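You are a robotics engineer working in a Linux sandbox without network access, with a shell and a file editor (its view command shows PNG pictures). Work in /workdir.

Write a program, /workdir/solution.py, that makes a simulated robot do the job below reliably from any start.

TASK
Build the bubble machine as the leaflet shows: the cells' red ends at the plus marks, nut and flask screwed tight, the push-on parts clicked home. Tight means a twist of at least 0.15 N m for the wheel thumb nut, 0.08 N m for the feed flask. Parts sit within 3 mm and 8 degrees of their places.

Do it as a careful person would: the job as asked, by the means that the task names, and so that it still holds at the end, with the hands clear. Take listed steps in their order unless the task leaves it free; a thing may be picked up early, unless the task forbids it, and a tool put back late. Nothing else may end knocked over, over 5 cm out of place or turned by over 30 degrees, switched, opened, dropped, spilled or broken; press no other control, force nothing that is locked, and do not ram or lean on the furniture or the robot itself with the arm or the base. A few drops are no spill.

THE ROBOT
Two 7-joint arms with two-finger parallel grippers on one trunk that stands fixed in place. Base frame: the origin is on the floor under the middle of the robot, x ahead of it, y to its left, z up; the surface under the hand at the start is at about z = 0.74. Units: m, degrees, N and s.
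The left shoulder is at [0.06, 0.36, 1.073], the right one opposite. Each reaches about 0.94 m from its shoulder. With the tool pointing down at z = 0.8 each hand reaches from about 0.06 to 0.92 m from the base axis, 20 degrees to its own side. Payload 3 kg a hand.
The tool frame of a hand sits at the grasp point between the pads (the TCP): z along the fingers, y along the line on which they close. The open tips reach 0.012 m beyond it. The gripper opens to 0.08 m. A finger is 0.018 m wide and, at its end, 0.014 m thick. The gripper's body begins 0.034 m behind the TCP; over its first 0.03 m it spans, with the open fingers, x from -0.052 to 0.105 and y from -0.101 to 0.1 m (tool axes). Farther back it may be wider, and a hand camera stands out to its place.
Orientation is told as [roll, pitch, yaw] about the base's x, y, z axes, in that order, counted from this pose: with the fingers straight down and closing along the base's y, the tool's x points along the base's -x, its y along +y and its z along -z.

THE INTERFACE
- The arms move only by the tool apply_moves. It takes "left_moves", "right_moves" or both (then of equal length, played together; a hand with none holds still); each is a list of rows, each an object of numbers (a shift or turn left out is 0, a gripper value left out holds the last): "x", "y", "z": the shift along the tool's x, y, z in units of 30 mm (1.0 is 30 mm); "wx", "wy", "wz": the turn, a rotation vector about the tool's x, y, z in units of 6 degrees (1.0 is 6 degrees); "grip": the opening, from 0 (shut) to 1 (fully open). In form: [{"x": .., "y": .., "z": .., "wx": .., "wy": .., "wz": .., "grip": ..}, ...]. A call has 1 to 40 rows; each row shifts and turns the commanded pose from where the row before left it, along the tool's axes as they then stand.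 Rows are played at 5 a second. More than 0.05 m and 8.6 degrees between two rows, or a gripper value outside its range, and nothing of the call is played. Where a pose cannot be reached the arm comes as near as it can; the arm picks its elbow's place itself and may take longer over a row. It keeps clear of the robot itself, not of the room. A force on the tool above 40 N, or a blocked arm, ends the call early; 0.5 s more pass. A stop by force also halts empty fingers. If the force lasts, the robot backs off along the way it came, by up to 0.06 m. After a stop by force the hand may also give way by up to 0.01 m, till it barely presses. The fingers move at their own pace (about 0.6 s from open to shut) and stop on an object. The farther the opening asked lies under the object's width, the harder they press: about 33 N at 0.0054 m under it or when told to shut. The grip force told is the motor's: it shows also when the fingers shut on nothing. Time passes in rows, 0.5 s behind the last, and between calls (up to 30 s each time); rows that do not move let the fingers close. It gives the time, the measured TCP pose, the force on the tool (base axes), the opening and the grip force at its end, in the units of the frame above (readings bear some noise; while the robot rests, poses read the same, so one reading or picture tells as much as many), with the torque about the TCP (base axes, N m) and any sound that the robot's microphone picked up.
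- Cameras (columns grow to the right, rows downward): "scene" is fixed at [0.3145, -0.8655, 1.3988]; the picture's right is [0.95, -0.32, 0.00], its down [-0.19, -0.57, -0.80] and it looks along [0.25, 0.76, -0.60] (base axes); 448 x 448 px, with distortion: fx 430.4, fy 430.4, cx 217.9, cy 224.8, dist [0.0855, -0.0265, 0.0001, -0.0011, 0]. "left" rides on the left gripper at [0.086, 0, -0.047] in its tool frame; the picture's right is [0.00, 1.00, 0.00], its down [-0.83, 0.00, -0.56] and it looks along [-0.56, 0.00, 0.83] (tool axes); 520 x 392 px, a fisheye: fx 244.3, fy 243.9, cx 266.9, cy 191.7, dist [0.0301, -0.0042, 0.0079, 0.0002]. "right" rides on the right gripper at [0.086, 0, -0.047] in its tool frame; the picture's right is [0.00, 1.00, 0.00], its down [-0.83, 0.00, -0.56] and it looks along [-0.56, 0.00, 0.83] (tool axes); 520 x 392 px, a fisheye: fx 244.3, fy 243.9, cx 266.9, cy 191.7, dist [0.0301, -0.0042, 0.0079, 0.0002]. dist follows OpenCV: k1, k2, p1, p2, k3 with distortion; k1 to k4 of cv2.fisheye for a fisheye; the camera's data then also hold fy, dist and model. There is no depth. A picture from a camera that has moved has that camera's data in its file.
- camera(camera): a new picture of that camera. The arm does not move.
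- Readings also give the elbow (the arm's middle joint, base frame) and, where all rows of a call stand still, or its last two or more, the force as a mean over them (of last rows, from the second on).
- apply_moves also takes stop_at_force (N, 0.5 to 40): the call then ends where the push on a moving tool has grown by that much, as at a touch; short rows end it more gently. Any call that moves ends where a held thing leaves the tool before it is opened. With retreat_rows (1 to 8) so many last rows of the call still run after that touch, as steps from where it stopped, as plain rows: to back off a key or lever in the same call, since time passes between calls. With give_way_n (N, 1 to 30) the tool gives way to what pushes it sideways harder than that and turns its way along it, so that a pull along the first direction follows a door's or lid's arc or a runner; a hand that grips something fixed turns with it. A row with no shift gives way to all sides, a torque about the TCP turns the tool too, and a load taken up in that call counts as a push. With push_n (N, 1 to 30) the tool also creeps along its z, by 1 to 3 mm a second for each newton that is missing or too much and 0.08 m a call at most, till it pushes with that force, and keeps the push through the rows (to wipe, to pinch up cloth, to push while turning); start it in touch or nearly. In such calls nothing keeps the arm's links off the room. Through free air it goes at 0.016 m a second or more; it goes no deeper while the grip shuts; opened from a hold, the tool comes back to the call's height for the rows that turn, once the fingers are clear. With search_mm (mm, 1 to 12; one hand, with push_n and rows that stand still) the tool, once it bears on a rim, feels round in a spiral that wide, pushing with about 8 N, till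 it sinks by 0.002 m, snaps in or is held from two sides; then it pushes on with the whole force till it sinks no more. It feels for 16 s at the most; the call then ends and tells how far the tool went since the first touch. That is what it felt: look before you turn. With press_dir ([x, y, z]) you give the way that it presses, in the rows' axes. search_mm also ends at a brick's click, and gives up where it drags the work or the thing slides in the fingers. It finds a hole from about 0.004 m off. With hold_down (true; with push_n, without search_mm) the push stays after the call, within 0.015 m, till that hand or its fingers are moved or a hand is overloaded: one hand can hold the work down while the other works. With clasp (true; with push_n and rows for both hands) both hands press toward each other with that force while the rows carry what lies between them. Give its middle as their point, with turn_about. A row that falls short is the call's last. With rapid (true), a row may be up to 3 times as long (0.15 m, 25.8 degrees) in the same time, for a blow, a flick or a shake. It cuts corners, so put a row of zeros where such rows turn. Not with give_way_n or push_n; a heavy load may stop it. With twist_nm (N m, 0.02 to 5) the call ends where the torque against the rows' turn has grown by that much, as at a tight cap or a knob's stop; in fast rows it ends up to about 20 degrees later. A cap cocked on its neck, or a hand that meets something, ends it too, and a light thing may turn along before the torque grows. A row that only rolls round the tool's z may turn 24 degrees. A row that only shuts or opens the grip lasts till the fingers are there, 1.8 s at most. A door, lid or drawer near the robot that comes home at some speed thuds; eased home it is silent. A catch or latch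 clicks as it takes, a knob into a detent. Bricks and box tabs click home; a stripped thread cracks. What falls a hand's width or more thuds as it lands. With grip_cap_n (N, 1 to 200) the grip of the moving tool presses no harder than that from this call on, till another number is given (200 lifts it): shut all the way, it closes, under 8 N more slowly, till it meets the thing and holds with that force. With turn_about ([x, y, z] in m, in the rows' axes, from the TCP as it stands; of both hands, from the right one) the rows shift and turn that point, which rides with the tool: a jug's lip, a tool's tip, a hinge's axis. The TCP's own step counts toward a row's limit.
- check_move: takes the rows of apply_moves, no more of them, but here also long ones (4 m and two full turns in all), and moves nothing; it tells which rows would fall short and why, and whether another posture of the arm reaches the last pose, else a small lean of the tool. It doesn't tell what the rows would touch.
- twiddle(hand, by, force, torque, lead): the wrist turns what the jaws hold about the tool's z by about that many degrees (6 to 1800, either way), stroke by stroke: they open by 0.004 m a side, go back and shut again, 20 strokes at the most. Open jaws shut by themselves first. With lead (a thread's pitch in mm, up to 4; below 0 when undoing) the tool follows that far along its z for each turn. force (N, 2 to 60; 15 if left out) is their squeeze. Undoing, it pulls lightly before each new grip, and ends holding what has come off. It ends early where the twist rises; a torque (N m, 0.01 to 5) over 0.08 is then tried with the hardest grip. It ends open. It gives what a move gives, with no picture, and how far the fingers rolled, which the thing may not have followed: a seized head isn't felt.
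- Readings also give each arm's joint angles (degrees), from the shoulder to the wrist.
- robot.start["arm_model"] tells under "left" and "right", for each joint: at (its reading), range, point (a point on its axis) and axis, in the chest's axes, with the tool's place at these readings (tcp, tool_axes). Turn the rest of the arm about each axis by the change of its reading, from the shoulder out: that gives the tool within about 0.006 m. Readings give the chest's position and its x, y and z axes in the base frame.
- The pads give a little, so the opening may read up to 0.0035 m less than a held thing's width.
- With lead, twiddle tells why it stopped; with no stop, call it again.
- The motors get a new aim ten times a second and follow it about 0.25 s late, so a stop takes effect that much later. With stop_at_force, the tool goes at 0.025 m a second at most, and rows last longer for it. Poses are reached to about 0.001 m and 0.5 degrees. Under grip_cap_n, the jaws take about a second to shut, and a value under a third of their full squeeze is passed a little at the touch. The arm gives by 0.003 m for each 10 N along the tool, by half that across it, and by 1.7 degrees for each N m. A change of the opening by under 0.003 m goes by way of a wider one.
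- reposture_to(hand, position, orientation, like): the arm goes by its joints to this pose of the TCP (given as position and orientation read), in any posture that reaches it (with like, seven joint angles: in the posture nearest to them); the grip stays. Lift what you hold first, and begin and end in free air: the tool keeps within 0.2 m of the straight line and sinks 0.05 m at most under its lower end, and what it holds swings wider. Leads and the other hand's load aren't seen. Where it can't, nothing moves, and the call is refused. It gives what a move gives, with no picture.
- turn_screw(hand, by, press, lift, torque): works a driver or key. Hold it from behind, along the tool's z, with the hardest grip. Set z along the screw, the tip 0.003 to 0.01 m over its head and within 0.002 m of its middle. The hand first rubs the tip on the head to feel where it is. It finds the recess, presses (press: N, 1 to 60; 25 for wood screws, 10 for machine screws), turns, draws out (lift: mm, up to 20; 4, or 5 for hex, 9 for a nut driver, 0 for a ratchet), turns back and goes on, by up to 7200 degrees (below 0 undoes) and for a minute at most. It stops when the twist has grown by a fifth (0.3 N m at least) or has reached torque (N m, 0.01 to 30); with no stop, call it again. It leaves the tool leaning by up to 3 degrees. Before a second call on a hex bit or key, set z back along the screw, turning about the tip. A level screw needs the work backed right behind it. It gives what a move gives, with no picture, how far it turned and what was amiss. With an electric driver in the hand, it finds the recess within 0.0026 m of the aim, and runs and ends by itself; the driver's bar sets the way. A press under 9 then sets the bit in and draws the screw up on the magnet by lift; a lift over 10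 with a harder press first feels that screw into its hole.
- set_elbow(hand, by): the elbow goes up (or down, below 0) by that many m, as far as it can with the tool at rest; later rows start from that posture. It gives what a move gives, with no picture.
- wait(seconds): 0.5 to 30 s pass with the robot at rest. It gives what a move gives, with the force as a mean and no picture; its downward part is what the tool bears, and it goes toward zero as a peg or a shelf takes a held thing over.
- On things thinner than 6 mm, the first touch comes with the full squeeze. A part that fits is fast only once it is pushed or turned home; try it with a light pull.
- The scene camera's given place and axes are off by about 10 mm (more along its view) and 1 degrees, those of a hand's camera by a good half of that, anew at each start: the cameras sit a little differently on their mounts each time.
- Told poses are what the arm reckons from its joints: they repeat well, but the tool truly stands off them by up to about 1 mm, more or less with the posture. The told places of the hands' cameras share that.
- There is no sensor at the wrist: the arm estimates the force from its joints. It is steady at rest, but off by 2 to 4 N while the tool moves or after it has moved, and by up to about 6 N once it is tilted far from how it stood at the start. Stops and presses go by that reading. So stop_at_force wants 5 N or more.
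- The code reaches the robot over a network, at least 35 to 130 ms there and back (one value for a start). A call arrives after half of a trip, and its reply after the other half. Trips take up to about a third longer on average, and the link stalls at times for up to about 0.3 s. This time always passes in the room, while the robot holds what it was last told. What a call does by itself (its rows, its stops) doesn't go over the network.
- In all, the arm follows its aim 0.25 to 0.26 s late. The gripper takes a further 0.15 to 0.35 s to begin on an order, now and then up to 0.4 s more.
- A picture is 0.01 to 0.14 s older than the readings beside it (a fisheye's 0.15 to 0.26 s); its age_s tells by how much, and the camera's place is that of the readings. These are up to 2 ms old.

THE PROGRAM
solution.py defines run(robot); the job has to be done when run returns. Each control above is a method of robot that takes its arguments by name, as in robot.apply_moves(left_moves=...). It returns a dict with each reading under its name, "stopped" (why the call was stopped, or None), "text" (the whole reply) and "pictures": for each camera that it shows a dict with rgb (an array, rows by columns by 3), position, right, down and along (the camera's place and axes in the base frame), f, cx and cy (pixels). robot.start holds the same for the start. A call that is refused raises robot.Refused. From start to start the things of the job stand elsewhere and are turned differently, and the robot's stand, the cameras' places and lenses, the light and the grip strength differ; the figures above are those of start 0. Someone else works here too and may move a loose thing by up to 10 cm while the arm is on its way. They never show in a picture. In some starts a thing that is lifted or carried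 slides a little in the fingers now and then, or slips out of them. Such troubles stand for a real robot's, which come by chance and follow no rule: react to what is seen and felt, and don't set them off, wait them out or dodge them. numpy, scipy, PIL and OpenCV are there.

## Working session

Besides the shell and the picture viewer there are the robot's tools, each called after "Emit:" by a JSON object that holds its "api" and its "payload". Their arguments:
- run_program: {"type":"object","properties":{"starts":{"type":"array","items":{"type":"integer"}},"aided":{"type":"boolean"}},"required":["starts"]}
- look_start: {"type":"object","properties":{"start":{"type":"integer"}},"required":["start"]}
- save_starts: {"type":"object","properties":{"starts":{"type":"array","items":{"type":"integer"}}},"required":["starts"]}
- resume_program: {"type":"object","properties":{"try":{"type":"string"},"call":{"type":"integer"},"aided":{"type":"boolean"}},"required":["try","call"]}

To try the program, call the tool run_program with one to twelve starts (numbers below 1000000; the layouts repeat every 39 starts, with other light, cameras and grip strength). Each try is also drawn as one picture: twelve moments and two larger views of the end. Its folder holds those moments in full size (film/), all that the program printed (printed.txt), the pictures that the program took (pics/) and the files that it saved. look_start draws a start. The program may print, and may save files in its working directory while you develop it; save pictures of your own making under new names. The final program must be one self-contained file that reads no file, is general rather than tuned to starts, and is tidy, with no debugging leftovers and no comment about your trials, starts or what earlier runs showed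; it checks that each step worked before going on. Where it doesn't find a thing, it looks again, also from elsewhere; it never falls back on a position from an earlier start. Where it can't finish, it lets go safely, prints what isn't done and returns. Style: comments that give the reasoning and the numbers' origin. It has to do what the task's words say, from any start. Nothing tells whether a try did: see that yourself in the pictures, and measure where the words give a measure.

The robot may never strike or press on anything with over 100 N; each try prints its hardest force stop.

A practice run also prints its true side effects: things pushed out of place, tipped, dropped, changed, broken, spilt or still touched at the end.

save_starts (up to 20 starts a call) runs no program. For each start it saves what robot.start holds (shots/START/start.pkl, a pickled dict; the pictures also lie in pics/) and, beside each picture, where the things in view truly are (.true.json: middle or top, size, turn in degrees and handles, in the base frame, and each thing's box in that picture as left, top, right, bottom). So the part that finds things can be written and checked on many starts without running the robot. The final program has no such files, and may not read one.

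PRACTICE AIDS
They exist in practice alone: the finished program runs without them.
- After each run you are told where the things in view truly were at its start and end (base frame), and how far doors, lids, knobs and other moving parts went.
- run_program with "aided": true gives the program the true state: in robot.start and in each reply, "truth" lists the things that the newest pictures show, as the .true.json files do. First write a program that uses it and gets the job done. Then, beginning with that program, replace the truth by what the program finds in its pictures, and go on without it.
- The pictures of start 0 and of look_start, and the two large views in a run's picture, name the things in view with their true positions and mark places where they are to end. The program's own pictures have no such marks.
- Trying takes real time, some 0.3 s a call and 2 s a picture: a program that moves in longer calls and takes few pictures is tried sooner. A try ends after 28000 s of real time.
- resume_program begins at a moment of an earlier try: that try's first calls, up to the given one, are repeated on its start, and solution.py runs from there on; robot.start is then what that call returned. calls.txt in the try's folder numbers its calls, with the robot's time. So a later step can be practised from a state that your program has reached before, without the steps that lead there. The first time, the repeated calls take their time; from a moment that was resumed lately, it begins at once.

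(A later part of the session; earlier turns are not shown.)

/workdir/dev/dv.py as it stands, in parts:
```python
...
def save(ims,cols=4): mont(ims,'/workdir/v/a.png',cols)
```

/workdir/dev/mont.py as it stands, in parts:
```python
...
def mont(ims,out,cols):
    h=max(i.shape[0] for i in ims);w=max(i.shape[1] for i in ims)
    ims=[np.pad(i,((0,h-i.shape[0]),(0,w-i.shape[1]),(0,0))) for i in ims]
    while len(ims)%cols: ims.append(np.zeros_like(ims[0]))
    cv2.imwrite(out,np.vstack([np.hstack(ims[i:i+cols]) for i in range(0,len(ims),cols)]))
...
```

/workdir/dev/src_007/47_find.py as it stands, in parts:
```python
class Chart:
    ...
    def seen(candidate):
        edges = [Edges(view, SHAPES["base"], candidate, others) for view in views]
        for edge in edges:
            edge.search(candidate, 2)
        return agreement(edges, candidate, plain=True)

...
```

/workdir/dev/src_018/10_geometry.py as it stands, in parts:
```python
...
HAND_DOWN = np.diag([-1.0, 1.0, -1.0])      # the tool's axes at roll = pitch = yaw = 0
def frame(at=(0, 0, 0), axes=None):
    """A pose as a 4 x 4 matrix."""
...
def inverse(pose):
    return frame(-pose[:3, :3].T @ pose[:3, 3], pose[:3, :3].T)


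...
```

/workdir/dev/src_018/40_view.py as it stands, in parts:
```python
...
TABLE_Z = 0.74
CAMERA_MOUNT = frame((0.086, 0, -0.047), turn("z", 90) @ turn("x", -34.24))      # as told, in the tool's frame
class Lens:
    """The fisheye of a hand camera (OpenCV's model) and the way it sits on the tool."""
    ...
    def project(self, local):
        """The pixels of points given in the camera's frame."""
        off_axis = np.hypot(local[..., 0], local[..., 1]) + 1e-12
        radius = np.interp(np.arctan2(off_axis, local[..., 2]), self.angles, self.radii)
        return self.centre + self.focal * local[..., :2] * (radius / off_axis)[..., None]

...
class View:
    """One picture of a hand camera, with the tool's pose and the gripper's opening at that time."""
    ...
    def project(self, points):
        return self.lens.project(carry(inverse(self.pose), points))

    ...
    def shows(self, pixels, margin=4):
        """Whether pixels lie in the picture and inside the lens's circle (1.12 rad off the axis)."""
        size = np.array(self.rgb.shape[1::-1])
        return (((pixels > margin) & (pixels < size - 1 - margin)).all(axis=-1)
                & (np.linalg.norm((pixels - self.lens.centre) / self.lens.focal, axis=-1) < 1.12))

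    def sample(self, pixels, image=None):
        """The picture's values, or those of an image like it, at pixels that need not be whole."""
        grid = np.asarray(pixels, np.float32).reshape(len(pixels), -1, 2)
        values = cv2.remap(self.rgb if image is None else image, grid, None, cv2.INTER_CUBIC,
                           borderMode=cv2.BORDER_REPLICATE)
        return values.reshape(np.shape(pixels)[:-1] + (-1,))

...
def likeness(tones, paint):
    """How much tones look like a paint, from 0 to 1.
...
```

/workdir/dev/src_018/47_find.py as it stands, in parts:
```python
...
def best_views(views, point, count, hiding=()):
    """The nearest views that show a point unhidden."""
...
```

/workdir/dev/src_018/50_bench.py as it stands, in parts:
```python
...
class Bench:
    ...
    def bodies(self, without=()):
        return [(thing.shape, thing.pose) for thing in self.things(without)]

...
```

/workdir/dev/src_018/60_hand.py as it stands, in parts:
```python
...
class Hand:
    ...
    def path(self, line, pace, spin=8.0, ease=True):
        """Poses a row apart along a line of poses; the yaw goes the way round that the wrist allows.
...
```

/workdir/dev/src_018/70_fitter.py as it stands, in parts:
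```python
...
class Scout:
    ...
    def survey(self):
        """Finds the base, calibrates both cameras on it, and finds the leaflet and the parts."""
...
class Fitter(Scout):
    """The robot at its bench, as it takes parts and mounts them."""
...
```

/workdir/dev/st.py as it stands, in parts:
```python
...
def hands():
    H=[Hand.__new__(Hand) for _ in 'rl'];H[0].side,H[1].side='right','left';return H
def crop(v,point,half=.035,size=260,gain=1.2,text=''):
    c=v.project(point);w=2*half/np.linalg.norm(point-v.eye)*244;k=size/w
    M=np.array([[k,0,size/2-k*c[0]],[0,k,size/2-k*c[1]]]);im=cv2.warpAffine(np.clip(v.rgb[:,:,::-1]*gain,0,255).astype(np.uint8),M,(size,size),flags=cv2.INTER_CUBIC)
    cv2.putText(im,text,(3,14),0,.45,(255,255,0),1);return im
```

```bash
cd /workdir; cat src/47_find.py src/30_paints.py; sed -n 1,110p src/40_view.py
```

```text
# ---------------------------------------------------------------- finding

class Chart:
    """The table from above at some height over it, as several views show it together."""

    STEP = 5 * MM

    def __init__(self, views, height, hiding=(), middle=(0.6, 0.0), reach=0.75):
        self.tones, self.weights, self.layers = [], [], {}
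        for view in views:
            patch = Patch(view, np.array([*middle, TABLE_Z + height]), int(reach / self.STEP), self.STEP, hiding)
            self.points = patch.points
            self.tones.append(patch.tones)
            # A view counts by the number of its pixels that fall on a cell.
            weight = (patch.seen & np.isinf(patch.depth)) / np.linalg.norm(self.points - view.eye, axis=-1) ** 3
            self.weights.append(weight.astype(np.float32))

    def layer(self, paint):
        """How much each cell looks like a paint."""
        if paint not in self.layers:
            total = sum(weight * likeness(tones, paint) for tones, weight in zip(self.tones, self.weights))
            self.layers[paint] = (total / (sum(self.weights) + 1e-3)).astype(np.float32)
        return self.layers[paint]

    def spots(self, paint, radius, taken=()):
        """The places where a patch of paint of about that radius stands out from the table top, clearest first."""
        own, cells = self.layer(paint).copy(), radius / self.STEP
        # The points of things already found are wiped out, so that they aren't found twice.
        for i, j in np.round((np.reshape(taken, (-1, 3)) - self.points[0, 0])[:, :2] / self.STEP).astype(int):
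            own[max(i - 1, 0):max(i + 2, 0), max(j - 1, 0):max(j + 2, 0)] = 0
        merit = cv2.GaussianBlur(own, (0, 0), 0.4 * cells) - cv2.GaussianBlur(own, (0, 0), 1.2 * cells)
        merit *= cv2.GaussianBlur(self.layer("table"), (0, 0), 2 * cells) > 0.15
        while merit.max() > 0.02:
            i, j = np.unravel_index(merit.argmax(), merit.shape)
            yield self.points[i, j]
            cv2.circle(merit, (int(j), int(i)), int(cells + 1), 0, -1)


class Traces:
    """Where several views show the paints of a shape that none of the known bodies accounts for.

    This finds a dropped part that lies any way and at any height, as on the machine.
    """

    def __init__(self, views, shape, bodies):
        self.shape, self.maps, paints = shape, [], set(shape.paints) - {"mirror"}
        for view in views:
            size = view.rgb.shape[1::-1]
            pixels = np.stack(np.meshgrid(*(np.arange(0.5, side, 2) for side in size)), axis=-1)
            depth, _, colour, _ = cast_scene([view.gripper, *bodies], view.eye, view.rays(pixels).reshape(-1, 3))
            known = np.any([(colour == PAINTS[paint][:3]).all(axis=1) for paint in paints], axis=0)
            known, depth = (cv2.resize(values.reshape(pixels.shape[:2]).astype(np.float32), size,
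                                       interpolation=cv2.INTER_NEAREST) for values in (known, depth))
            own = cv2.dilate(np.max([likeness(view.tones, paint) for paint in paints], axis=0), np.ones((3, 3)))
            self.maps.append((view, own * (2 - cv2.dilate(known, np.ones((5, 5)))) - 1, depth))

    def cube(self, middle, cells, step):
        """Points on a grid, and how much the views speak for (1) or against (-1) the shape being at each."""
        points = middle + step * np.stack(np.meshgrid(*(np.arange(-n, n + 1) for n in cells), indexing="ij"), axis=-1)
        votes, voters = 0, 0
        for view, vote, depth in self.maps:
            pixels = view.project(points)
            seen = view.shows(pixels)
            columns, rows = np.moveaxis(np.round(pixels * seen[..., None]).astype(int), -1, 0)
            seen &= depth[rows, columns] > np.linalg.norm(points - view.eye, axis=-1) - MM
            votes, voters = votes + seen * vote[rows, columns], voters + seen
        # What no view sees is most likely inside something else.
        return points, np.where(voters, votes / np.maximum(voters, 2), -0.5)

    def spots(self, near):
        """The clearest traces within 0.2 m of a point, up to the machine's height."""
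        points, votes = self.cube(np.array([*near[:2], TABLE_Z + 0.08]), (40, 40, 16), 5 * MM)
        merit = gaussian_filter(np.maximum(votes, 0) ** 3, 1.0)
        while merit.max() > 0.02:
            spot = points[np.unravel_index(merit.argmax(), merit.shape)]
            yield spot
            merit[np.linalg.norm(points - spot, axis=-1) < 0.03 + self.shape.radius] = 0

    def poses(self, spot, count=6, tries=1500):
        """The best few distinct poses for the shape to lie within the trace at a spot, by random climbing."""
        shape, random, step = self.shape, np.random.default_rng(0), self.shape.radius / 15
        points, votes = self.cube(spot, (32, 32, 32), step)
        skin = shape.skin[random.choice(len(shape.skin), 80)] - shape.middle
        field, odds = gaussian_filter(votes, 0.7), np.maximum(votes, 0.01).ravel() ** 6

        def rate(middles, turns):
            cells = (middles[:, None] + skin @ turns.as_matrix().transpose(0, 2, 1) - points[0, 0, 0]) / step
            return field[tuple(np.moveaxis(np.clip(np.round(cells).astype(int), 0, 64), -1, 0))].mean(axis=1)

        turns = Rotation.from_quat(random.normal(size=(tries, 4)))
        middles = (points.reshape(-1, 3)[random.choice(len(odds), tries, p=odds / odds.sum())]
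                   - turns.apply(skin[random.integers(len(skin), size=tries)]))
        scores = rate(middles, turns)
        for spread in np.geomspace(0.5, 0.03, 90):
            new_middles = middles + 0.4 * spread * shape.radius * random.normal(size=(tries, 3))
            new_turns = Rotation.from_rotvec(spread * random.normal(size=(tries, 3))) * turns
            new_scores = rate(new_middles, new_turns)
            better = new_scores > scores
            middles[better], scores[better] = new_middles[better], new_scores[better]
            turns = Rotation.from_quat(np.where(better[:, None], new_turns.as_quat(), turns.as_quat()))
        axes = turns.as_matrix()
        for _ in range(count):
            best = scores.argmax()
            yield frame(middles[best], axes[best]) @ frame(-shape.middle)
            alike = axes[:, :, 2] @ axes[best, :, 2] > 0.9
            scores[alike & (np.linalg.norm(middles - middles[best], axis=1) < 0.25 * shape.radius)] = -1


def best_views(views, point, count, hiding=()):
    """The nearest views that show a point unhidden."""
    def shows(view):
        depth = cast_scene([view.gripper, *hiding], view.eye, unit(point - view.eye)[None])[0][0]
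        return view.shows(view.project(point), 12) and depth > np.linalg.norm(point - view.eye) - 15 * MM

    return [view for view in sorted(views, key=lambda v: np.linalg.norm(v.eye - point)) if shows(view)][:count]


def find_leaflet(views, base):
    """The leaflet's pose, from its foot: a line as long as the sheet, with table before it and paper behind it.

    Only a line up to 0.42 m behind the base counts: farther off the sheet is in nobody's way, and the table ends there.
    """
    chart = Chart(views, 0, middle=base[:2, 3], reach=0.55)
    size, length = len(chart.points), int(0.435 / chart.STEP)
    out = chart.points[..., :2] - base[:2, 3]
    near = (out[..., 0] > 0.08) & (np.linalg.norm(out, axis=-1) < 0.42)
    found = []
    for yaw in range(-40, 41, 2):
        warp = cv2.getRotationMatrix2D((size // 2, size // 2), -yaw, 1)
        paper, table = (cv2.warpAffine(chart.layer(paint), warp, (size, size)) for paint in ("white", "table"))
        foot = np.roll(paper, -1, axis=0) * np.roll(table, 1, axis=0)
        merit = near * (2 * cv2.blur(foot, (length, 1)) - 1.5 * cv2.blur(foot, (length * 3 // 2, 1)))
        cell = np.unravel_index(merit.argmax(), merit.shape)
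        at = chart.points[size // 2, size // 2] + turn("z", yaw) @ [*(np.array(cell) - size // 2), 0] * chart.STEP
        found.append((merit[cell], upright(*at, yaw - 90)))
    merit, pose = max(found, key=lambda entry: entry[0])
    return pose if merit > 0.2 else None


def find_plate(views):
    """The rough pose of the base's plate, which leaves open which end is which."""
    shape, found = SHAPES["plate"], []
    for spot in itertools.islice(Chart(views, DECK * MM).spots("purple", 0.11), 2):
        near = best_views(views, spot, 2)
        if near:
            pose = match(near, shape, [upright(*spot[:2], TABLE_Z, yaw) for yaw in range(0, 180, 6)], 0.05)[1]
            found.append(match(near, shape, [pose @ upright(0, 0, 0, yaw) for yaw in range(-4, 5)], 0.015))
    score, pose = max(found, key=lambda entry: entry[0], default=(0, None))
    return pose if score > 0.5 else None


def right_way_round(views, pose):
    """Of the two ways that the base may stand on its plate's outline, the one whose post and sockets are seen."""
    return max((pose, pose @ upright(0, 0, 0, 180)), key=lambda way: evidence(views, SHAPES["base"], way))


def fingertip_edges(view):
    """The two sharp edges of each finger's pad: its tip, and the line along its white backing."""
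    def sharp(points):
        outward = (abs(points[:, 1]) - view.opening / 2) / MM
        return (points[:, 0] > 8.9 * MM) & (points[:, 2] > -4 * MM) & (outward > 1.3) & (outward < 10)

    return Edges(view, fingertip_shape(view.opening / MM), view.tool, only=sharp)


def calibrate(views, shape, pose, reaches):
    """Finds how a camera truly sits on its hand from views of the base. Returns the base's pose and the agreement.

    The told mount may be off by 15 mm and a degree, which makes views from several sides disagree about the base.
    Once it is within a few pixels, the fingertips pin it down where it matters most: at the TCP.
    """
    lens = views[0].lens
    stiffness = 1 / np.array([0.02, 0.02, 0.001, 0.2, 0.01, 0.01, 0.01, 0.015, 0.015, 0.015])

    def moved(step):
        return pose @ nudge(np.r_[step[:3], 0, 0, step[3]])

    def misses(step):
        return np.concatenate([edge.misses(moved(step) if edge in edges else edge.view.tool,
                                           edge.view.pose @ nudge(step[4:])) for edge in edges + tips])

    for turn_number, reach in enumerate(reaches):
        if turn_number % 3 == 0:
            edges = [Edges(view, shape, pose) for view in views]
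            tips = [fingertip_edges(view) for view in views if reach <= 4]
        for edge in edges + tips:
            edge.search(pose if edge in edges else edge.view.tool, reach)
        offset = np.r_[0, 0, pose[2, 3] - TABLE_Z, 0, twist_of(lens.error)]
        # The views' own places are off by a quarter of a mm, so their many edges count as a tenth as many.
        trust = np.concatenate([edge.trust * (0.1 if edge in edges else 0.5) for edge in edges + tips])
        step = robust_step(*slopes(misses, 10), trust, reach, stiffness, offset)
        pose, lens.error = moved(step), lens.error @ nudge(step[4:])
    return pose, agreement(edges, pose)
# ---------------------------------------------------------------- paints

# Colours as the logarithm of red, green and blue over those of the table top, read off the parts' upper faces; then
# by how much a face may be darker and lighter than that.
PAINTS = {
    "table": (0.0, 0.0, 0.0, 1.0, 0.6),
    "black": (-0.53, -0.64, -0.5, 1.0, 0.25),
    "blue": (-0.98, -0.47, 0.22, 1.2, 0.35),
    "green": (-0.45, 0.1, -0.31, 0.65, 0.35),
    "grey": (-0.08, -0.18, -0.01, 0.9, 0.35),
    "mirror": (-0.42, -0.44, -0.42, 0.5, 0.2),        # bright metal that shows the table
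    "olive": (-0.15, 0.14, -0.41, 0.95, 0.3),
    "orange": (0.43, -0.31, -0.87, 0.8, 0.4),
    "pink": (0.46, -0.12, 0.19, 0.95, 0.3),
    "purple": (-0.02, -0.48, 0.35, 0.8, 0.3),
    "red": (0.45, -0.8, -0.79, 0.85, 0.45),
    "sheen": (-0.53, -0.64, -0.5, 1.0, 0.65),         # a smooth black face, which may catch a lamp
    "sky": (0.32, 0.41, 0.73, 0.5, 0.3),
    "steel": (0.14, 0.04, 0.2, 0.6, 0.8),
    "teal": (-1.0, -0.15, -0.03, 1.2, 0.35),
    "white": (0.62, 0.48, 0.59, 0.65, 0.45),
    "wood": (0.3, -0.08, -0.32, 1.0, 0.35),
    "yellow": (0.58, 0.28, -0.9, 0.75, 0.4),
}
# ---------------------------------------------------------------- pictures

TABLE_Z = 0.74
CAMERA_MOUNT = frame((0.086, 0, -0.047), turn("z", 90) @ turn("x", -34.24))      # as told, in the tool's frame


class Lens:
    """The fisheye of a hand camera (OpenCV's model) and the way it sits on the tool."""

    def __init__(self, picture):
        self.focal = np.array([picture["f"], picture["fy"]], float)
        self.centre = np.array([picture["cx"], picture["cy"]], float)
        self.angles = np.linspace(0, 1.6, 3201)
        self.radii = self.angles * np.polyval([*np.array(picture["dist"])[3::-1], 1.0], self.angles ** 2)
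        self.error = np.eye(4)          # the true camera in the told camera's frame

    def project(self, local):
        """The pixels of points given in the camera's frame."""
        off_axis = np.hypot(local[..., 0], local[..., 1]) + 1e-12
        radius = np.interp(np.arctan2(off_axis, local[..., 2]), self.angles, self.radii)
        return self.centre + self.focal * local[..., :2] * (radius / off_axis)[..., None]

    def rays(self, pixels):
        """The unit rays through pixels, in the camera's frame."""
        flat = (pixels - self.centre) / self.focal
        radius = np.linalg.norm(flat, axis=-1, keepdims=True) + 1e-12
        angle = np.interp(radius, self.radii, self.angles)
        return np.concatenate([flat / radius * np.sin(angle), np.cos(angle)], axis=-1)


class View:
    """One picture of a hand camera, with the tool's pose and the gripper's opening at that time."""

    def __init__(self, picture, lens, tool, opening):
        self.lens, self.tool, self.opening = lens, tool, opening
        self.rgb = np.asarray(picture["rgb"], np.float32)
        self.told = tool @ CAMERA_MOUNT
        self.gripper = (gripper_shape(round(opening / MM)), tool)

    @property
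    def pose(self):
        return self.told @ self.lens.error

    @property
    def eye(self):
        return self.pose[:3, 3]

    def project(self, points):
        return self.lens.project(carry(inverse(self.pose), points))

    def rays(self, pixels):
        return self.lens.rays(pixels) @ self.pose[:3, :3].T

    def shows(self, pixels, margin=4):
        """Whether pixels lie in the picture and inside the lens's circle (1.12 rad off the axis)."""
        size = np.array(self.rgb.shape[1::-1])
        return (((pixels > margin) & (pixels < size - 1 - margin)).all(axis=-1)
                & (np.linalg.norm((pixels - self.lens.centre) / self.lens.focal, axis=-1) < 1.12))

    def sample(self, pixels, image=None):
        """The picture's values, or those of an image like it, at pixels that need not be whole."""
        grid = np.asarray(pixels, np.float32).reshape(len(pixels), -1, 2)
        values = cv2.remap(self.rgb if image is None else image, grid, None, cv2.INTER_CUBIC,
                           borderMode=cv2.BORDER_REPLICATE)
        return values.reshape(np.shape(pixels)[:-1] + (-1,))

    def tones(self):
        """Log colours over those of the table top nearby, which takes out exposure, colour cast and uneven light."""
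        logs = np.log(cv2.GaussianBlur(self.rgb, (0, 0), 0.7) + 6)
        red, blue = logs[..., 0] - logs[..., 1], logs[..., 2] - logs[..., 1]
        # The table is the commonest pale green.
        counts, *bounds = np.histogram2d(red.ravel(), blue.ravel(), 35, [[-0.35, 0], [-0.42, -0.07]])
        peak = np.unravel_index(cv2.GaussianBlur(counts, (0, 0), 1.5).argmax(), counts.shape)
        weight = np.exp(-((red - bounds[0][peak[0]]) ** 2 + (blue - bounds[1][peak[1]]) ** 2) / (2 * 0.04 ** 2))
        sums = np.dstack([logs * weight[..., None], weight]).astype(np.float32)
        small = cv2.GaussianBlur(cv2.resize(sums, None, fx=0.25, fy=0.25, interpolation=cv2.INTER_AREA), (0, 0), 5)
        sums = cv2.resize(small, sums.shape[1::-1]) + 0.05 * sums.mean(axis=(0, 1))
        return logs - sums[..., :3] / sums[..., 3:]


def likeness(tones, paint):
    """How much tones look like a paint, from 0 to 1.

    Blur mixes a paint with the table and gloss whitens it, so its hue may be paler than the given one. Its
    brightness has wide limits, since it changes with the way a face is turned.
    """
    *colour, darker, lighter = PAINTS[paint]
    hue, level = np.array(colour, np.float32) - np.float32(np.mean(colour)), np.mean(colour)
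    brightness = tones.mean(axis=-1)
    hues, strength = tones - brightness[..., None], float(np.linalg.norm(hue))
    share = np.clip(hues @ hue / max(strength ** 2, 1e-9), 0.7, 1.3)
    slack = 0.07 if paint == "steel" else 0.035 + 0.11 * strength           # steel takes on the hue of the room
    miss = ((hues - share[..., None] * hue) ** 2).sum(axis=-1) / slack ** 2
    miss += ((brightness - np.clip(brightness, level - darker, level + lighter)) / 0.15) ** 2
    return (1 - likeness(tones, "table") if paint == "steel" else 1) / (1 + miss ** 2)


def cast_scene(bodies, eye, rays):
    """What rays meet among (shape, pose) bodies on the table: distance, body, colour and the face's normal."""
    with np.errstate(divide="ignore"):
        depth = np.where(rays[:, 2] < 0, (TABLE_Z - 3 * MM - eye[2]) / rays[:, 2], np.inf)
    owner, colour, normal = np.full(len(rays), -1), np.zeros((len(rays), 3)), np.tile(UP, (len(rays), 1))
    for index, (shape, pose) in enumerate(bodies):
        to = carry(pose, shape.middle) - eye
        reach = to @ to - shape.radius ** 2
        which = np.flatnonzero(rays @ to >= math.sqrt(reach)) if reach > 0 else np.arange(len(rays))
        if len(which):
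            t, piece, n = shape.cast(pose, eye, rays[which])
            nearer = t < depth[which]
```

```bash
cd /workdir; cat dev/st.py; cat runs/019_start165/printed.txt | head -30; ls runs/019_start165/pics | head -100 | tr '\n' ' '; ls runs/019_start165/pics | wc -l
```

```text
from dv import *
def records(run):
    out=[]
    with open(f'/workdir/runs/{run}/state.pkl','rb') as f:
        while True:
            try: out.append(pickle.load(f))
            except EOFError: return out
records=functools.cache(records)
def bench_of(state,top=None):
    W=Bench();T=[W.base,W.leaflet,*W.parts]
    for t,(k,pose,last,par,num) in zip(T,state): t.pose,t.last_seen,t.number=pose,last,num
    for t,(k,pose,last,par,num) in zip(T,state):
        if par: t.parent=W.named(par);t.seat=inverse(t.parent.pose)@t.pose
    if top: W.top,W.inside=top
    return W
def hands():
    H=[Hand.__new__(Hand) for _ in 'rl'];H[0].side,H[1].side='right','left';return H
def crop(v,point,half=.035,size=260,gain=1.2,text=''):
    c=v.project(point);w=2*half/np.linalg.norm(point-v.eye)*244;k=size/w
    M=np.array([[k,0,size/2-k*c[0]],[0,k,size/2-k*c[1]]]);im=cv2.warpAffine(np.clip(v.rgb[:,:,::-1]*gain,0,255).astype(np.uint8),M,(size,size),flags=cv2.INTER_CUBIC)
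    cv2.putText(im,text,(3,14),0,.45,(255,255,0),1);return im
Stopped: the speed knob couldn't be mounted
Not in place: wheel hub, battery cover, air duct, drip dish, wheel thumb nut, wheel gearbox, foam wick, feed flask, fan, bubble wand, bubble wand, bubble wand, bubble wand, bubble wand, bubble wand, feed arm, speed knob, fan motor.
000_left.json 000_left.png 000_right.json 000_right.png 000_scene.json 000_scene.png 006_right.json 006_right.png 010_right.json 010_right.png 015_right.json 015_right.png 019_right.json 019_right.png 022_right.json 022_right.png 026_right.json 026_right.png 029_right.json 029_right.png 033_right.json 033_right.png 037_right.json 037_right.png 042_left.json 042_left.png 047_left.json 047_left.png 051_left.json 051_left.png 054_left.json 054_left.png 058_left.json 058_left.png 061_left.json 061_left.png 065_left.json 065_left.png 069_left.json 069_left.png 076_right.json 076_right.png 079_right.json 079_right.png 084_right.json 084_right.png 089_right.json 089_right.png 095_right.json 095_right.png 099_right.json 099_right.png 103_right.json 103_right.png 107_right.json 107_right.png 110_right.json 110_right.png 114_right.json 114_right.png 117_right.json 117_right.png 122_left.json 122_left.png 125_left.json 125_left.png 129_left.json 129_left.png 132_left.json 132_left.png 136_left.json 136_left.png 139_left.json 139_left.png 143_left.json 143_left.png 146_left.json 146_left.png 151_left.json 151_left.png 154_left.json 154_left.png 157_left.json 157_left.png 163_right.json 163_right.png 166_right.json 166_right.png 170_right.json 170_right.png 173_right.json 173_right.png 176_right.json 176_right.png 180_right.json 180_right.png 183_right.json 183_right.png 186_right.json 186_right.png 444
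```

```bash
cd /workdir/dev; cat dv.py | head -60; cat ../runs/019_start165/pics/006_right.json; sed -n 1,80p ../src/60_hand.py; grep -n "knob" ../src/*.py
```

```text
"""views and truth from a run's log, with today's source"""
from lib import *
import re,functools
globals().update(G:=loadsrc())
from replay import readlog as _rl,picfiles
from mont import mont
cv2.setNumThreads(1)
readlog=functools.cache(_rl)
@functools.cache
def calib(run):
    out={}
    for l in open(f'/workdir/runs/{run}/notes.txt'):
        if 'calibrated' in l:
            w=l.split();v=[float(x) for x in re.findall(r'-?\d+\.\d+',l)];out[w[2]]=nudge(np.array(v[5:11])*MM);out['base']=upright(v[1]*MM,v[2]*MM,TABLE_Z,v[4])
    return out
def toolpose(r,s): return frame(r[s+'_position'],Rotation.from_euler('xyz',r[s+'_orientation'],degrees=True).as_matrix()@HAND_DOWN)
@functools.lru_cache(60)
def viewat(run,n):
    lg=readlog(run);s=lg[n][1]['camera'];r=lg[n-1][2];p=dict(lg[n][2]['pictures'][s],rgb=cv2.imread(picfiles(run)[n,s])[:,:,::-1].copy())
    L=Lens(p);L.error=calib(run)[s];v=View(p,L,toolpose(r,s),r[s+'_gripper_width']);v.n=n;return v
def cams(run,a=0,b=10**9): return [n for n,l in enumerate(readlog(run)) if a<=n<=b and l[0]=='camera' and l[1]['camera']!='scene']
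def truth(run,n,name): return [t for t in readlog(run)[n][2].get('truth',[]) if name in t['name'] and 'rack' not in t['name'] and 'stand' not in t['name']]
def over(v,shape,pose,others=(),text='',size=390,gain=1.3,dots=True):
    e=Edges(v,shape,pose,others);e.search(pose,2);ok=(abs(e.misses(pose))<1)&(e.trust>.15) if len(e.points) else []
    c=v.project(carry(pose,shape.middle));w=2.3*shape.radius/np.linalg.norm(carry(pose,shape.middle)-v.eye)*244+10;k=size/w
    M=np.array([[k,0,size/2-k*c[0]],[0,k,size/2-k*c[1]]]);im=cv2.warpAffine(np.clip(v.rgb[:,:,::-1]*gain,0,255).astype(np.uint8),M,(size,size),flags=cv2.INTER_CUBIC)
    if dots and len(e.points):
        for p,t in zip(v.project(carry(pose,e.points))@M[:,:2].T+M[:,2],ok): cv2.circle(im,(int(p[0]*8),int(p[1]*8)),8,(0,255,255) if t else (0,0,255),-1,cv2.LINE_AA,3)
    cv2.putText(im,text,(3,14),0,.45,(255,255,0),1);return im
def save(ims,cols=4): mont(ims,'/workdir/v/a.png',cols)
{"position": [0.5687, -0.2289, 1.1403], "right": [-0.9616, 0.2745, 0.0023], "down": [0.2283, 0.7954, 0.5613], "along": [0.1523, 0.5403, -0.8276], "f": 244.3, "cx": 266.9, "cy": 191.7, "fy": 243.9, "dist": [0.0301, -0.0042, 0.0079, 0.0002], "model": "fisheye", "age_s": 0.214}# ---------------------------------------------------------------- hands

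SHOULDERS = {"left": np.array([0.06, 0.36, 1.073]), "right": np.array([0.06, -0.36, 1.073])}
SIDES = {"left": 1.0, "right": -1.0}
FULL_OPENING = 80.0                     # mm
ROW_SHIFT, ROW_TURN = 0.03, 6.0         # the units of a row
BRISK, STEADY, GENTLE = 0.045, 0.02, 0.005      # metres a row; the limit is 0.05
TOUCH = 7.0                             # N: safely over the 4 N by which the force reading wanders in motion
# By the arm's model: the lengths from shoulder to elbow and on to the wrist, how far the last joint lies beside the
# wrist, and where it lies in the tool's frame.
UPPER_ARM, FOREARM, WRIST_OFFSET, LAST_JOINT = 0.3266, 0.3928, 0.088, (0, 0, -0.21)
FOLDED = 0.226                          # the wrist's least distance from the shoulder: 5 degrees off the elbow's stop


def tool_pose(at, yaw, pitch=0.0):
    """The tool at a point, turned by yaw; a pitch above 0 raises the camera's side."""
    return frame(at, turn("z", yaw) @ turn("y", pitch) @ HAND_DOWN)


def backed(tool, distance):
    """A tool's pose drawn back along its fingers."""
    return tool @ frame((0, 0, -distance))


def split_turn(axes):
    """A tool's axes as a yaw and the rotation vector, in the room's axes, of the tilt that follows it."""
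    _, _, z, w = Rotation.from_matrix(axes @ HAND_DOWN).as_quat()
    yaw = math.degrees(2 * math.atan2(z, w))
    return yaw, Rotation.from_matrix(axes @ HAND_DOWN @ turn("z", -yaw)).as_rotvec()


class Trouble(Exception):
    """A step that didn't work."""


class Hand:
    """One arm with its gripper and camera. Openings are in mm."""

    def __init__(self, robot, side, readings):
        self.robot, self.side, self.readings = robot, side, readings
        self.lens = Lens(robot.start["pictures"][side])
        self.rest = tool_pose((0.36, 0.56 * SIDES[side], 1.06), 0)      # high up and out of the other hand's way
        self.aim = self.pose            # rows count from the pose last commanded, not from the one reached
        self.part = None                # what it holds,
        self.hold = None                # that part's pose in the tool's frame,
        self.width = 0.0                # and the opening at which the fingers stopped on it

    def read(self, name):
        return np.array(self.readings[f"{self.side}_{name}"], float)

    @property
    def pose(self):
        axes = Rotation.from_euler("xyz", self.read("orientation"), degrees=True).as_matrix()
        return frame(self.read("position"), axes @ HAND_DOWN)

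    @property
    def opening(self):
        return float(self.read("gripper_width")) / MM

    @property
    def load(self):
        """What it holds, as a list of bodies."""
        return [(self.part.shape, self.pose @ self.hold)] if self.part else []

    def easy_yaw(self, point):
        """The tool's yaw at a point with the last joint in the middle of its range of -209 to 119 degrees."""
        out = point[:2] - SHOULDERS[self.side][:2]
        return math.degrees(math.atan2(out[1], out[0])) - 45 * SIDES[self.side]

    def wrist_turn(self, pose):
        """How far the last joint is from the middle of its range at a pose, with the elbow up."""
        return wrap(split_turn(pose[:3, :3])[0] - self.easy_yaw(pose[:3, 3]))

    def posture(self, pose):
        """The seven joint angles at a pose with the elbow on top, and the wrist's distance from the shoulder."""
        mirror = np.array([1, -SIDES[self.side], 1])
        out, along = (carry(pose, LAST_JOINT) - SHOULDERS[self.side]) * mirror, pose[:3, 2] * mirror
        forearm = out
        for _ in range(3):          # the offset lies in the plane of forearm and tool, so the two settle together
            wrist = out - WRIST_OFFSET * unit(forearm - (forearm @ along) * along)
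../src/35_models.py:50:    "knob": Shape(lathe("black", [(0, 11.5), (3.5, 11.5), (3.5, 0), (10.5, 0), (10.5, 11.3), (11, 11.8), (11, 16.4),
../src/37_kinds.py:26:    "knob": Kind("speed knob", "black", 0, (UPRIGHT, ON_SIDE, UPSIDE_DOWN), (0, 0, 15), 22, 11.5, snaps=True),
../src/37_kinds.py:112:            ("knob", "base", [seat(KNOB_AT, CELL_ROW, DECK)]),
../src/50_bench.py:5:       "cell", "cell", "arm", "knob", "motor"]
```

```bash
cd /workdir/dev; cat > rp.py <<'EOF'
"""replay the survey of a final-build run from its pictures"""
from st import *
import glob,json,os,sys
def pics(run):
    out=[]
    for f in sorted(glob.glob(f'/workdir/runs/{run}/pics/*.json'),key=lambda f:int(os.path.basename(f).split('_')[0])):
        n,side=os.path.basename(f)[:-5].split('_');out.append((int(n),side,f))
    return out
def load(f):
    d=json.load(open(f));d['rgb']=cv2.imread(f[:-5]+'.png')[:,:,::-1].copy();return d
def tool_of(d):
    R=np.array([d['right'],d['down'],d['along']]).T;u,_,vt=np.linalg.svd(R)
    return frame(d['position'],u@vt)@inverse(CAMERA_MOUNT)
class Rb:
    class Refused(Exception): pass
class Done(Exception): pass
def scout(run,verbose=False):
    P=pics(run);rb=Rb();st={s:load(f) for n,s,f in P if n==0 and s!='scene'}
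    rb.start={'pictures':st}
    for s in st:
        T=tool_of(st[s]);rb.start[s+'_position']=T[:3,3];rb.start[s+'_orientation']=Rotation.from_matrix(T[:3,:3]@HAND_DOWN.T).as_euler('xyz',degrees=True);rb.start[s+'_gripper_width']=.08
    S=Fitter(rb);S.queue=[p for p in P if p[0]>0];S.seen=[]
    def look_at(point,height=.25,wrist=0,pitch=0,hand=None):
        n,s,f=S.queue.pop(0);d=load(f);h=S.hands[int(s=='left')];v=View(d,h.lens,tool_of(d),.08);v.n=n;S.seen.append(v)
        if verbose: print('look',n,s,np.round(point,3),np.round(v.eye,3))
        return v
    S.look_at=look_at
    return S
def survey_only(run):
    S=scout(run)
    def stop(*a,**k): raise Done
    S.find=stop
    try: S.survey()
    except Done: pass
    del S.find
    return S
EOF
cat > r1.py <<'EOF'
from rp import *
S=survey_only('019_start165')
B=S.bench
for t in [B.base,B.leaflet,*B.parts]: print(t.kind, None if t.pose is None else np.round(t.middle,3), t.last_seen)
p=np.array([.617,-.225,.75])
vs=best_views(S.seen,p,8,B.bodies())
ims=[]
for v in vs:
    px=v.project(p+(0,0,.005));t=v.sample(px[None],v.tones)[0].ravel()
    print(v.n,t.round(2),likeness(t,'black'),likeness(t,'sheen'))
    ims.append(crop(v,p,text=str(v.n)))
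save(ims)
pickle.dump(None,open('/tmp/x','wb'))
EOF
time python r1.py
```

```text
base [ 0.501 -0.091  0.794] None
leaflet None None
hub [ 0.721 -0.204  0.749] None
cover [ 0.376 -0.034  0.75 ] None
rack [0.405 0.105 0.745] None
stand [ 0.665 -0.011  0.749] None
duct [0.711 0.184 0.768] None
dish [0.596 0.169 0.753] None
nut None None
gearbox [0.53  0.324 0.786] None
wick [0.577 0.098 0.767] None
flask None [0.65980362 0.07470589 0.77      ]
fan [0.439 0.355 0.752] None
wand None [ 0.37543148 -0.17291954  0.74695   ]
wand None [ 0.37543148 -0.17291954  0.74695   ]
wand None [ 0.37543148 -0.17291954  0.74695   ]
wand None [ 0.37543148 -0.17291954  0.74695   ]
wand None [ 0.37543148 -0.17291954  0.74695   ]
wand None [ 0.37543148 -0.17291954  0.74695   ]
cell [0.528 0.135 0.747] None
cell None [0.36083295 0.08558384 0.74675724]
arm None None
knob None None
motor [0.388 0.228 0.759] None
15 [1.84 1.58 1.52] 2.568412879723863e-05 5.487513270164415e-05
42 [-0.61 -0.72 -0.55] 0.9927545207442134 0.9927545207442134
26 [2.05 1.8  1.73] 1.8201077734116867e-05 3.6963937632490555e-05
54 [-0.72 -0.85 -0.68] 0.9998189292031355 0.9998189292031355
22 [1.76 1.52 1.44] 2.9212779103974543e-05 6.374964307901624e-05
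29 [2.11 1.88 1.8 ] 1.627731773275617e-05 3.246242427670339e-05
19 [2.06 1.66 1.93] 1.896859683949272e-05 3.961699011042253e-05
6 [2.2  1.94 1.87] 1.4228895330456296e-05 2.765880419668705e-05
real	2m7.281s
user	2m6.271s
sys	0m0.764s
```

View /workdir/v/a.png

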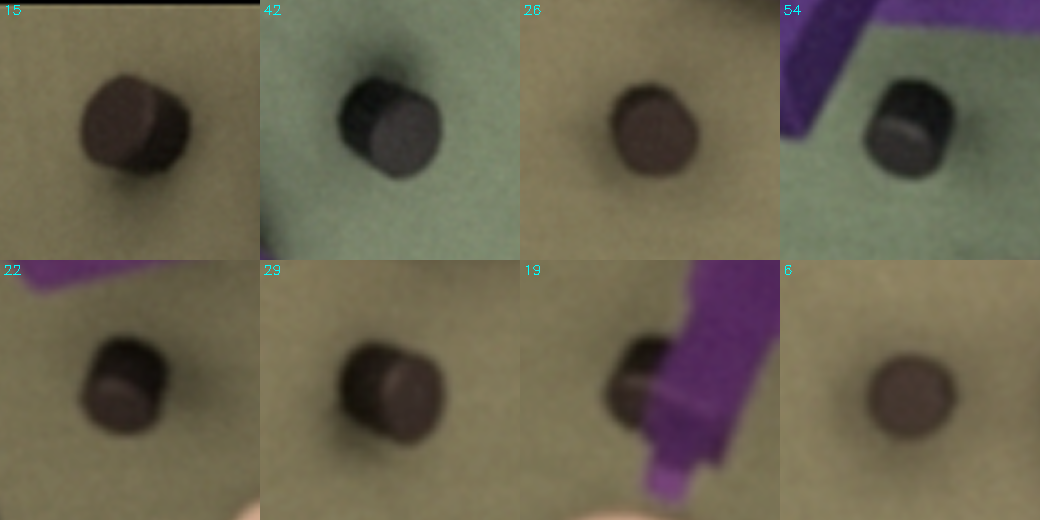

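```bash
cd /workdir/dev; cat > r2.py <<'EOF'
from rp import *
P=[p for p in pics('019_start165') if p[1]!='scene'][:12]
ims=[cv2.putText(cv2.imread(f[:-5]+'.png'),f'{n}{s}',(3,14),0,.5,(255,255,0),1) for n,s,f in P]
mont(ims,'/workdir/v/b.png',4)
EOF
python r2.py
```

```text
(no output)
```

View /workdir/v/b.png

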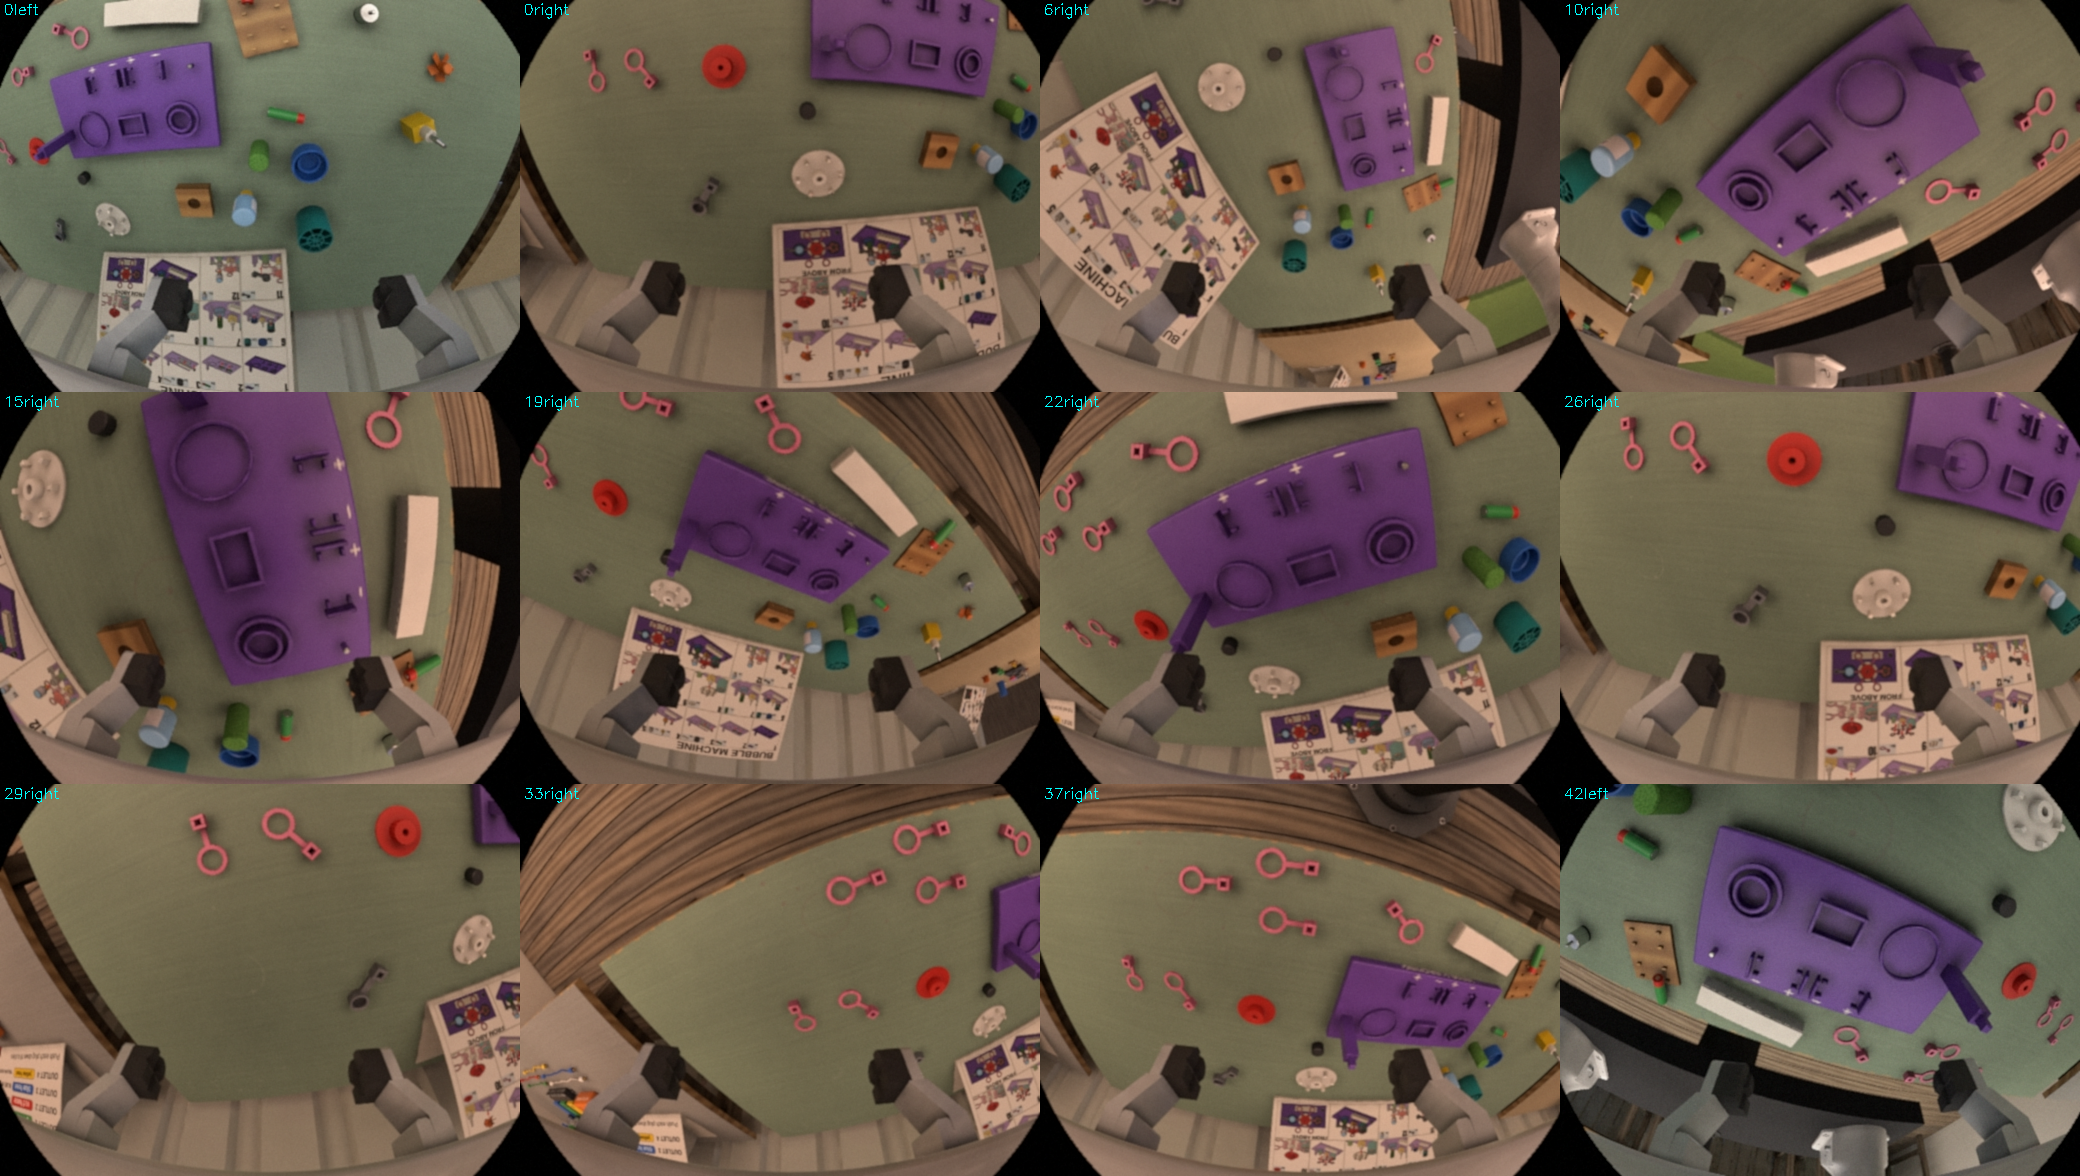

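```bash
cd /workdir/dev; ls ../shots | wc -l; ls ../runs | wc -l; cat > r3.py <<'EOF'
from rp import *
def mode(red,blue):
    counts,*b=np.histogram2d(red.ravel(),blue.ravel(),140,[[-0.7,0.7],[-0.9,0.5]])
    pk=np.unravel_index(cv2.GaussianBlur(counts,(0,0),1.5).argmax(),counts.shape);return b[0][pk[0]],b[1][pk[1]]
def hue(f):
    d=load(f);v=View(d,Lens(d),tool_of(d),.08)
    g=np.stack(np.meshgrid(np.arange(.35,.8,.005),np.arange(-.5,.5,.005),[TABLE_Z]),-1).reshape(-1,3)
    px=v.project(g);px=px[v.shows(px)]
    if len(px)<500: return None
    logs=np.log(cv2.GaussianBlur(v.rgb,(0,0),.7)+6);s=v.sample(px,logs)
    return (*mode(s[:,0]-s[:,1],s[:,2]-s[:,1]),len(px))
if __name__=='__main__':
    seen={}
    for f in sorted(glob.glob('/workdir/shots/*/pics/*_left.json')+glob.glob('/workdir/shots/*/pics/*_right.json')+glob.glob('/workdir/runs/*/pics/000_left.json')+glob.glob('/workdir/runs/*/pics/000_right.json')):
        k=(int(re.findall(r'(\d+)/pics',f)[0]),f.split('_')[-1][:-5])
        if k not in seen: seen[k]=hue(f)
    a=np.array([h for h in seen.values() if h]);print(len(seen),len(a),a.min(0),a.max(0),a.mean(0),a.std(0))
    for j in (0,1):
        o=sorted((h[j],k,h) for k,h in seen.items() if h)
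        for x in o[:6]+o[-8:]: print(j,x[1],np.round(x[2],2))
EOF
python r3.py
```

```text
40
109
210 210 [-2.400e-01 -2.900e-01  9.149e+03] [ 6.00e-02 -6.00e-02  1.82e+04] [-1.07190476e-01 -1.86047619e-01  1.36266667e+04] [4.01332531e-02 4.27071715e-02 2.16659377e+03]
0 (86, 'right') [-2.4000e-01 -9.0000e-02  1.5525e+04]
0 (12, 'right') [-2.1000e-01 -1.1000e-01  1.2445e+04]
0 (98, 'left') [-2.0000e-01 -1.4000e-01  1.0247e+04]
0 (12, 'left') [-1.9000e-01 -1.2000e-01  1.5932e+04]
0 (25, 'left') [-1.9000e-01 -1.5000e-01  1.3327e+04]
0 (24, 'right') [-1.8000e-01 -1.7000e-01  1.4051e+04]
0 (100, 'right') [-4.0000e-02 -2.1000e-01  1.1642e+04]
0 (103, 'left') [-4.0000e-02 -2.8000e-01  1.4729e+04]
0 (110, 'right') [-4.0000e-02 -2.5000e-01  1.5189e+04]
0 (22, 'left') [-3.0000e-02 -2.4000e-01  1.5452e+04]
0 (53, 'left') [-3.0000e-02 -2.5000e-01  1.3248e+04]
0 (132, 'left') [-3.0000e-02 -2.7000e-01  1.5836e+04]
0 (69, 'left') [-2.0000e-02 -2.6000e-01  1.5089e+04]
0 (165, 'right') [ 6.0000e-02 -2.8000e-01  1.0491e+04]
1 (96, 'left') [-9.0000e-02 -2.9000e-01  1.5019e+04]
1 (103, 'left') [-4.0000e-02 -2.8000e-01  1.4729e+04]
1 (145, 'left') [-7.0000e-02 -2.8000e-01  1.2825e+04]
1 (145, 'right') [-6.0000e-02 -2.8000e-01  1.0307e+04]
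1 (165, 'right') [ 6.0000e-02 -2.8000e-01  1.0491e+04]
1 (132, 'left') [-3.0000e-02 -2.7000e-01  1.5836e+04]
1 (137, 'left') [-1.7000e-01 -1.1000e-01  1.3902e+04]
1 (152, 'left') [-1.5000e-01 -1.1000e-01  1.4568e+04]
1 (155, 'left') [-1.500e-01 -1.100e-01  1.661e+04]
1 (21, 'right') [-1.7000e-01 -1.0000e-01  1.2997e+04]
1 (86, 'right') [-2.4000e-01 -9.0000e-02  1.5525e+04]
1 (152, 'right') [-1.6000e-01 -9.0000e-02  1.3616e+04]
1 (155, 'right') [-1.8000e-01 -9.0000e-02  1.3651e+04]
1 (99, 'left') [-1.4000e-01 -6.0000e-02  1.2208e+04]
```

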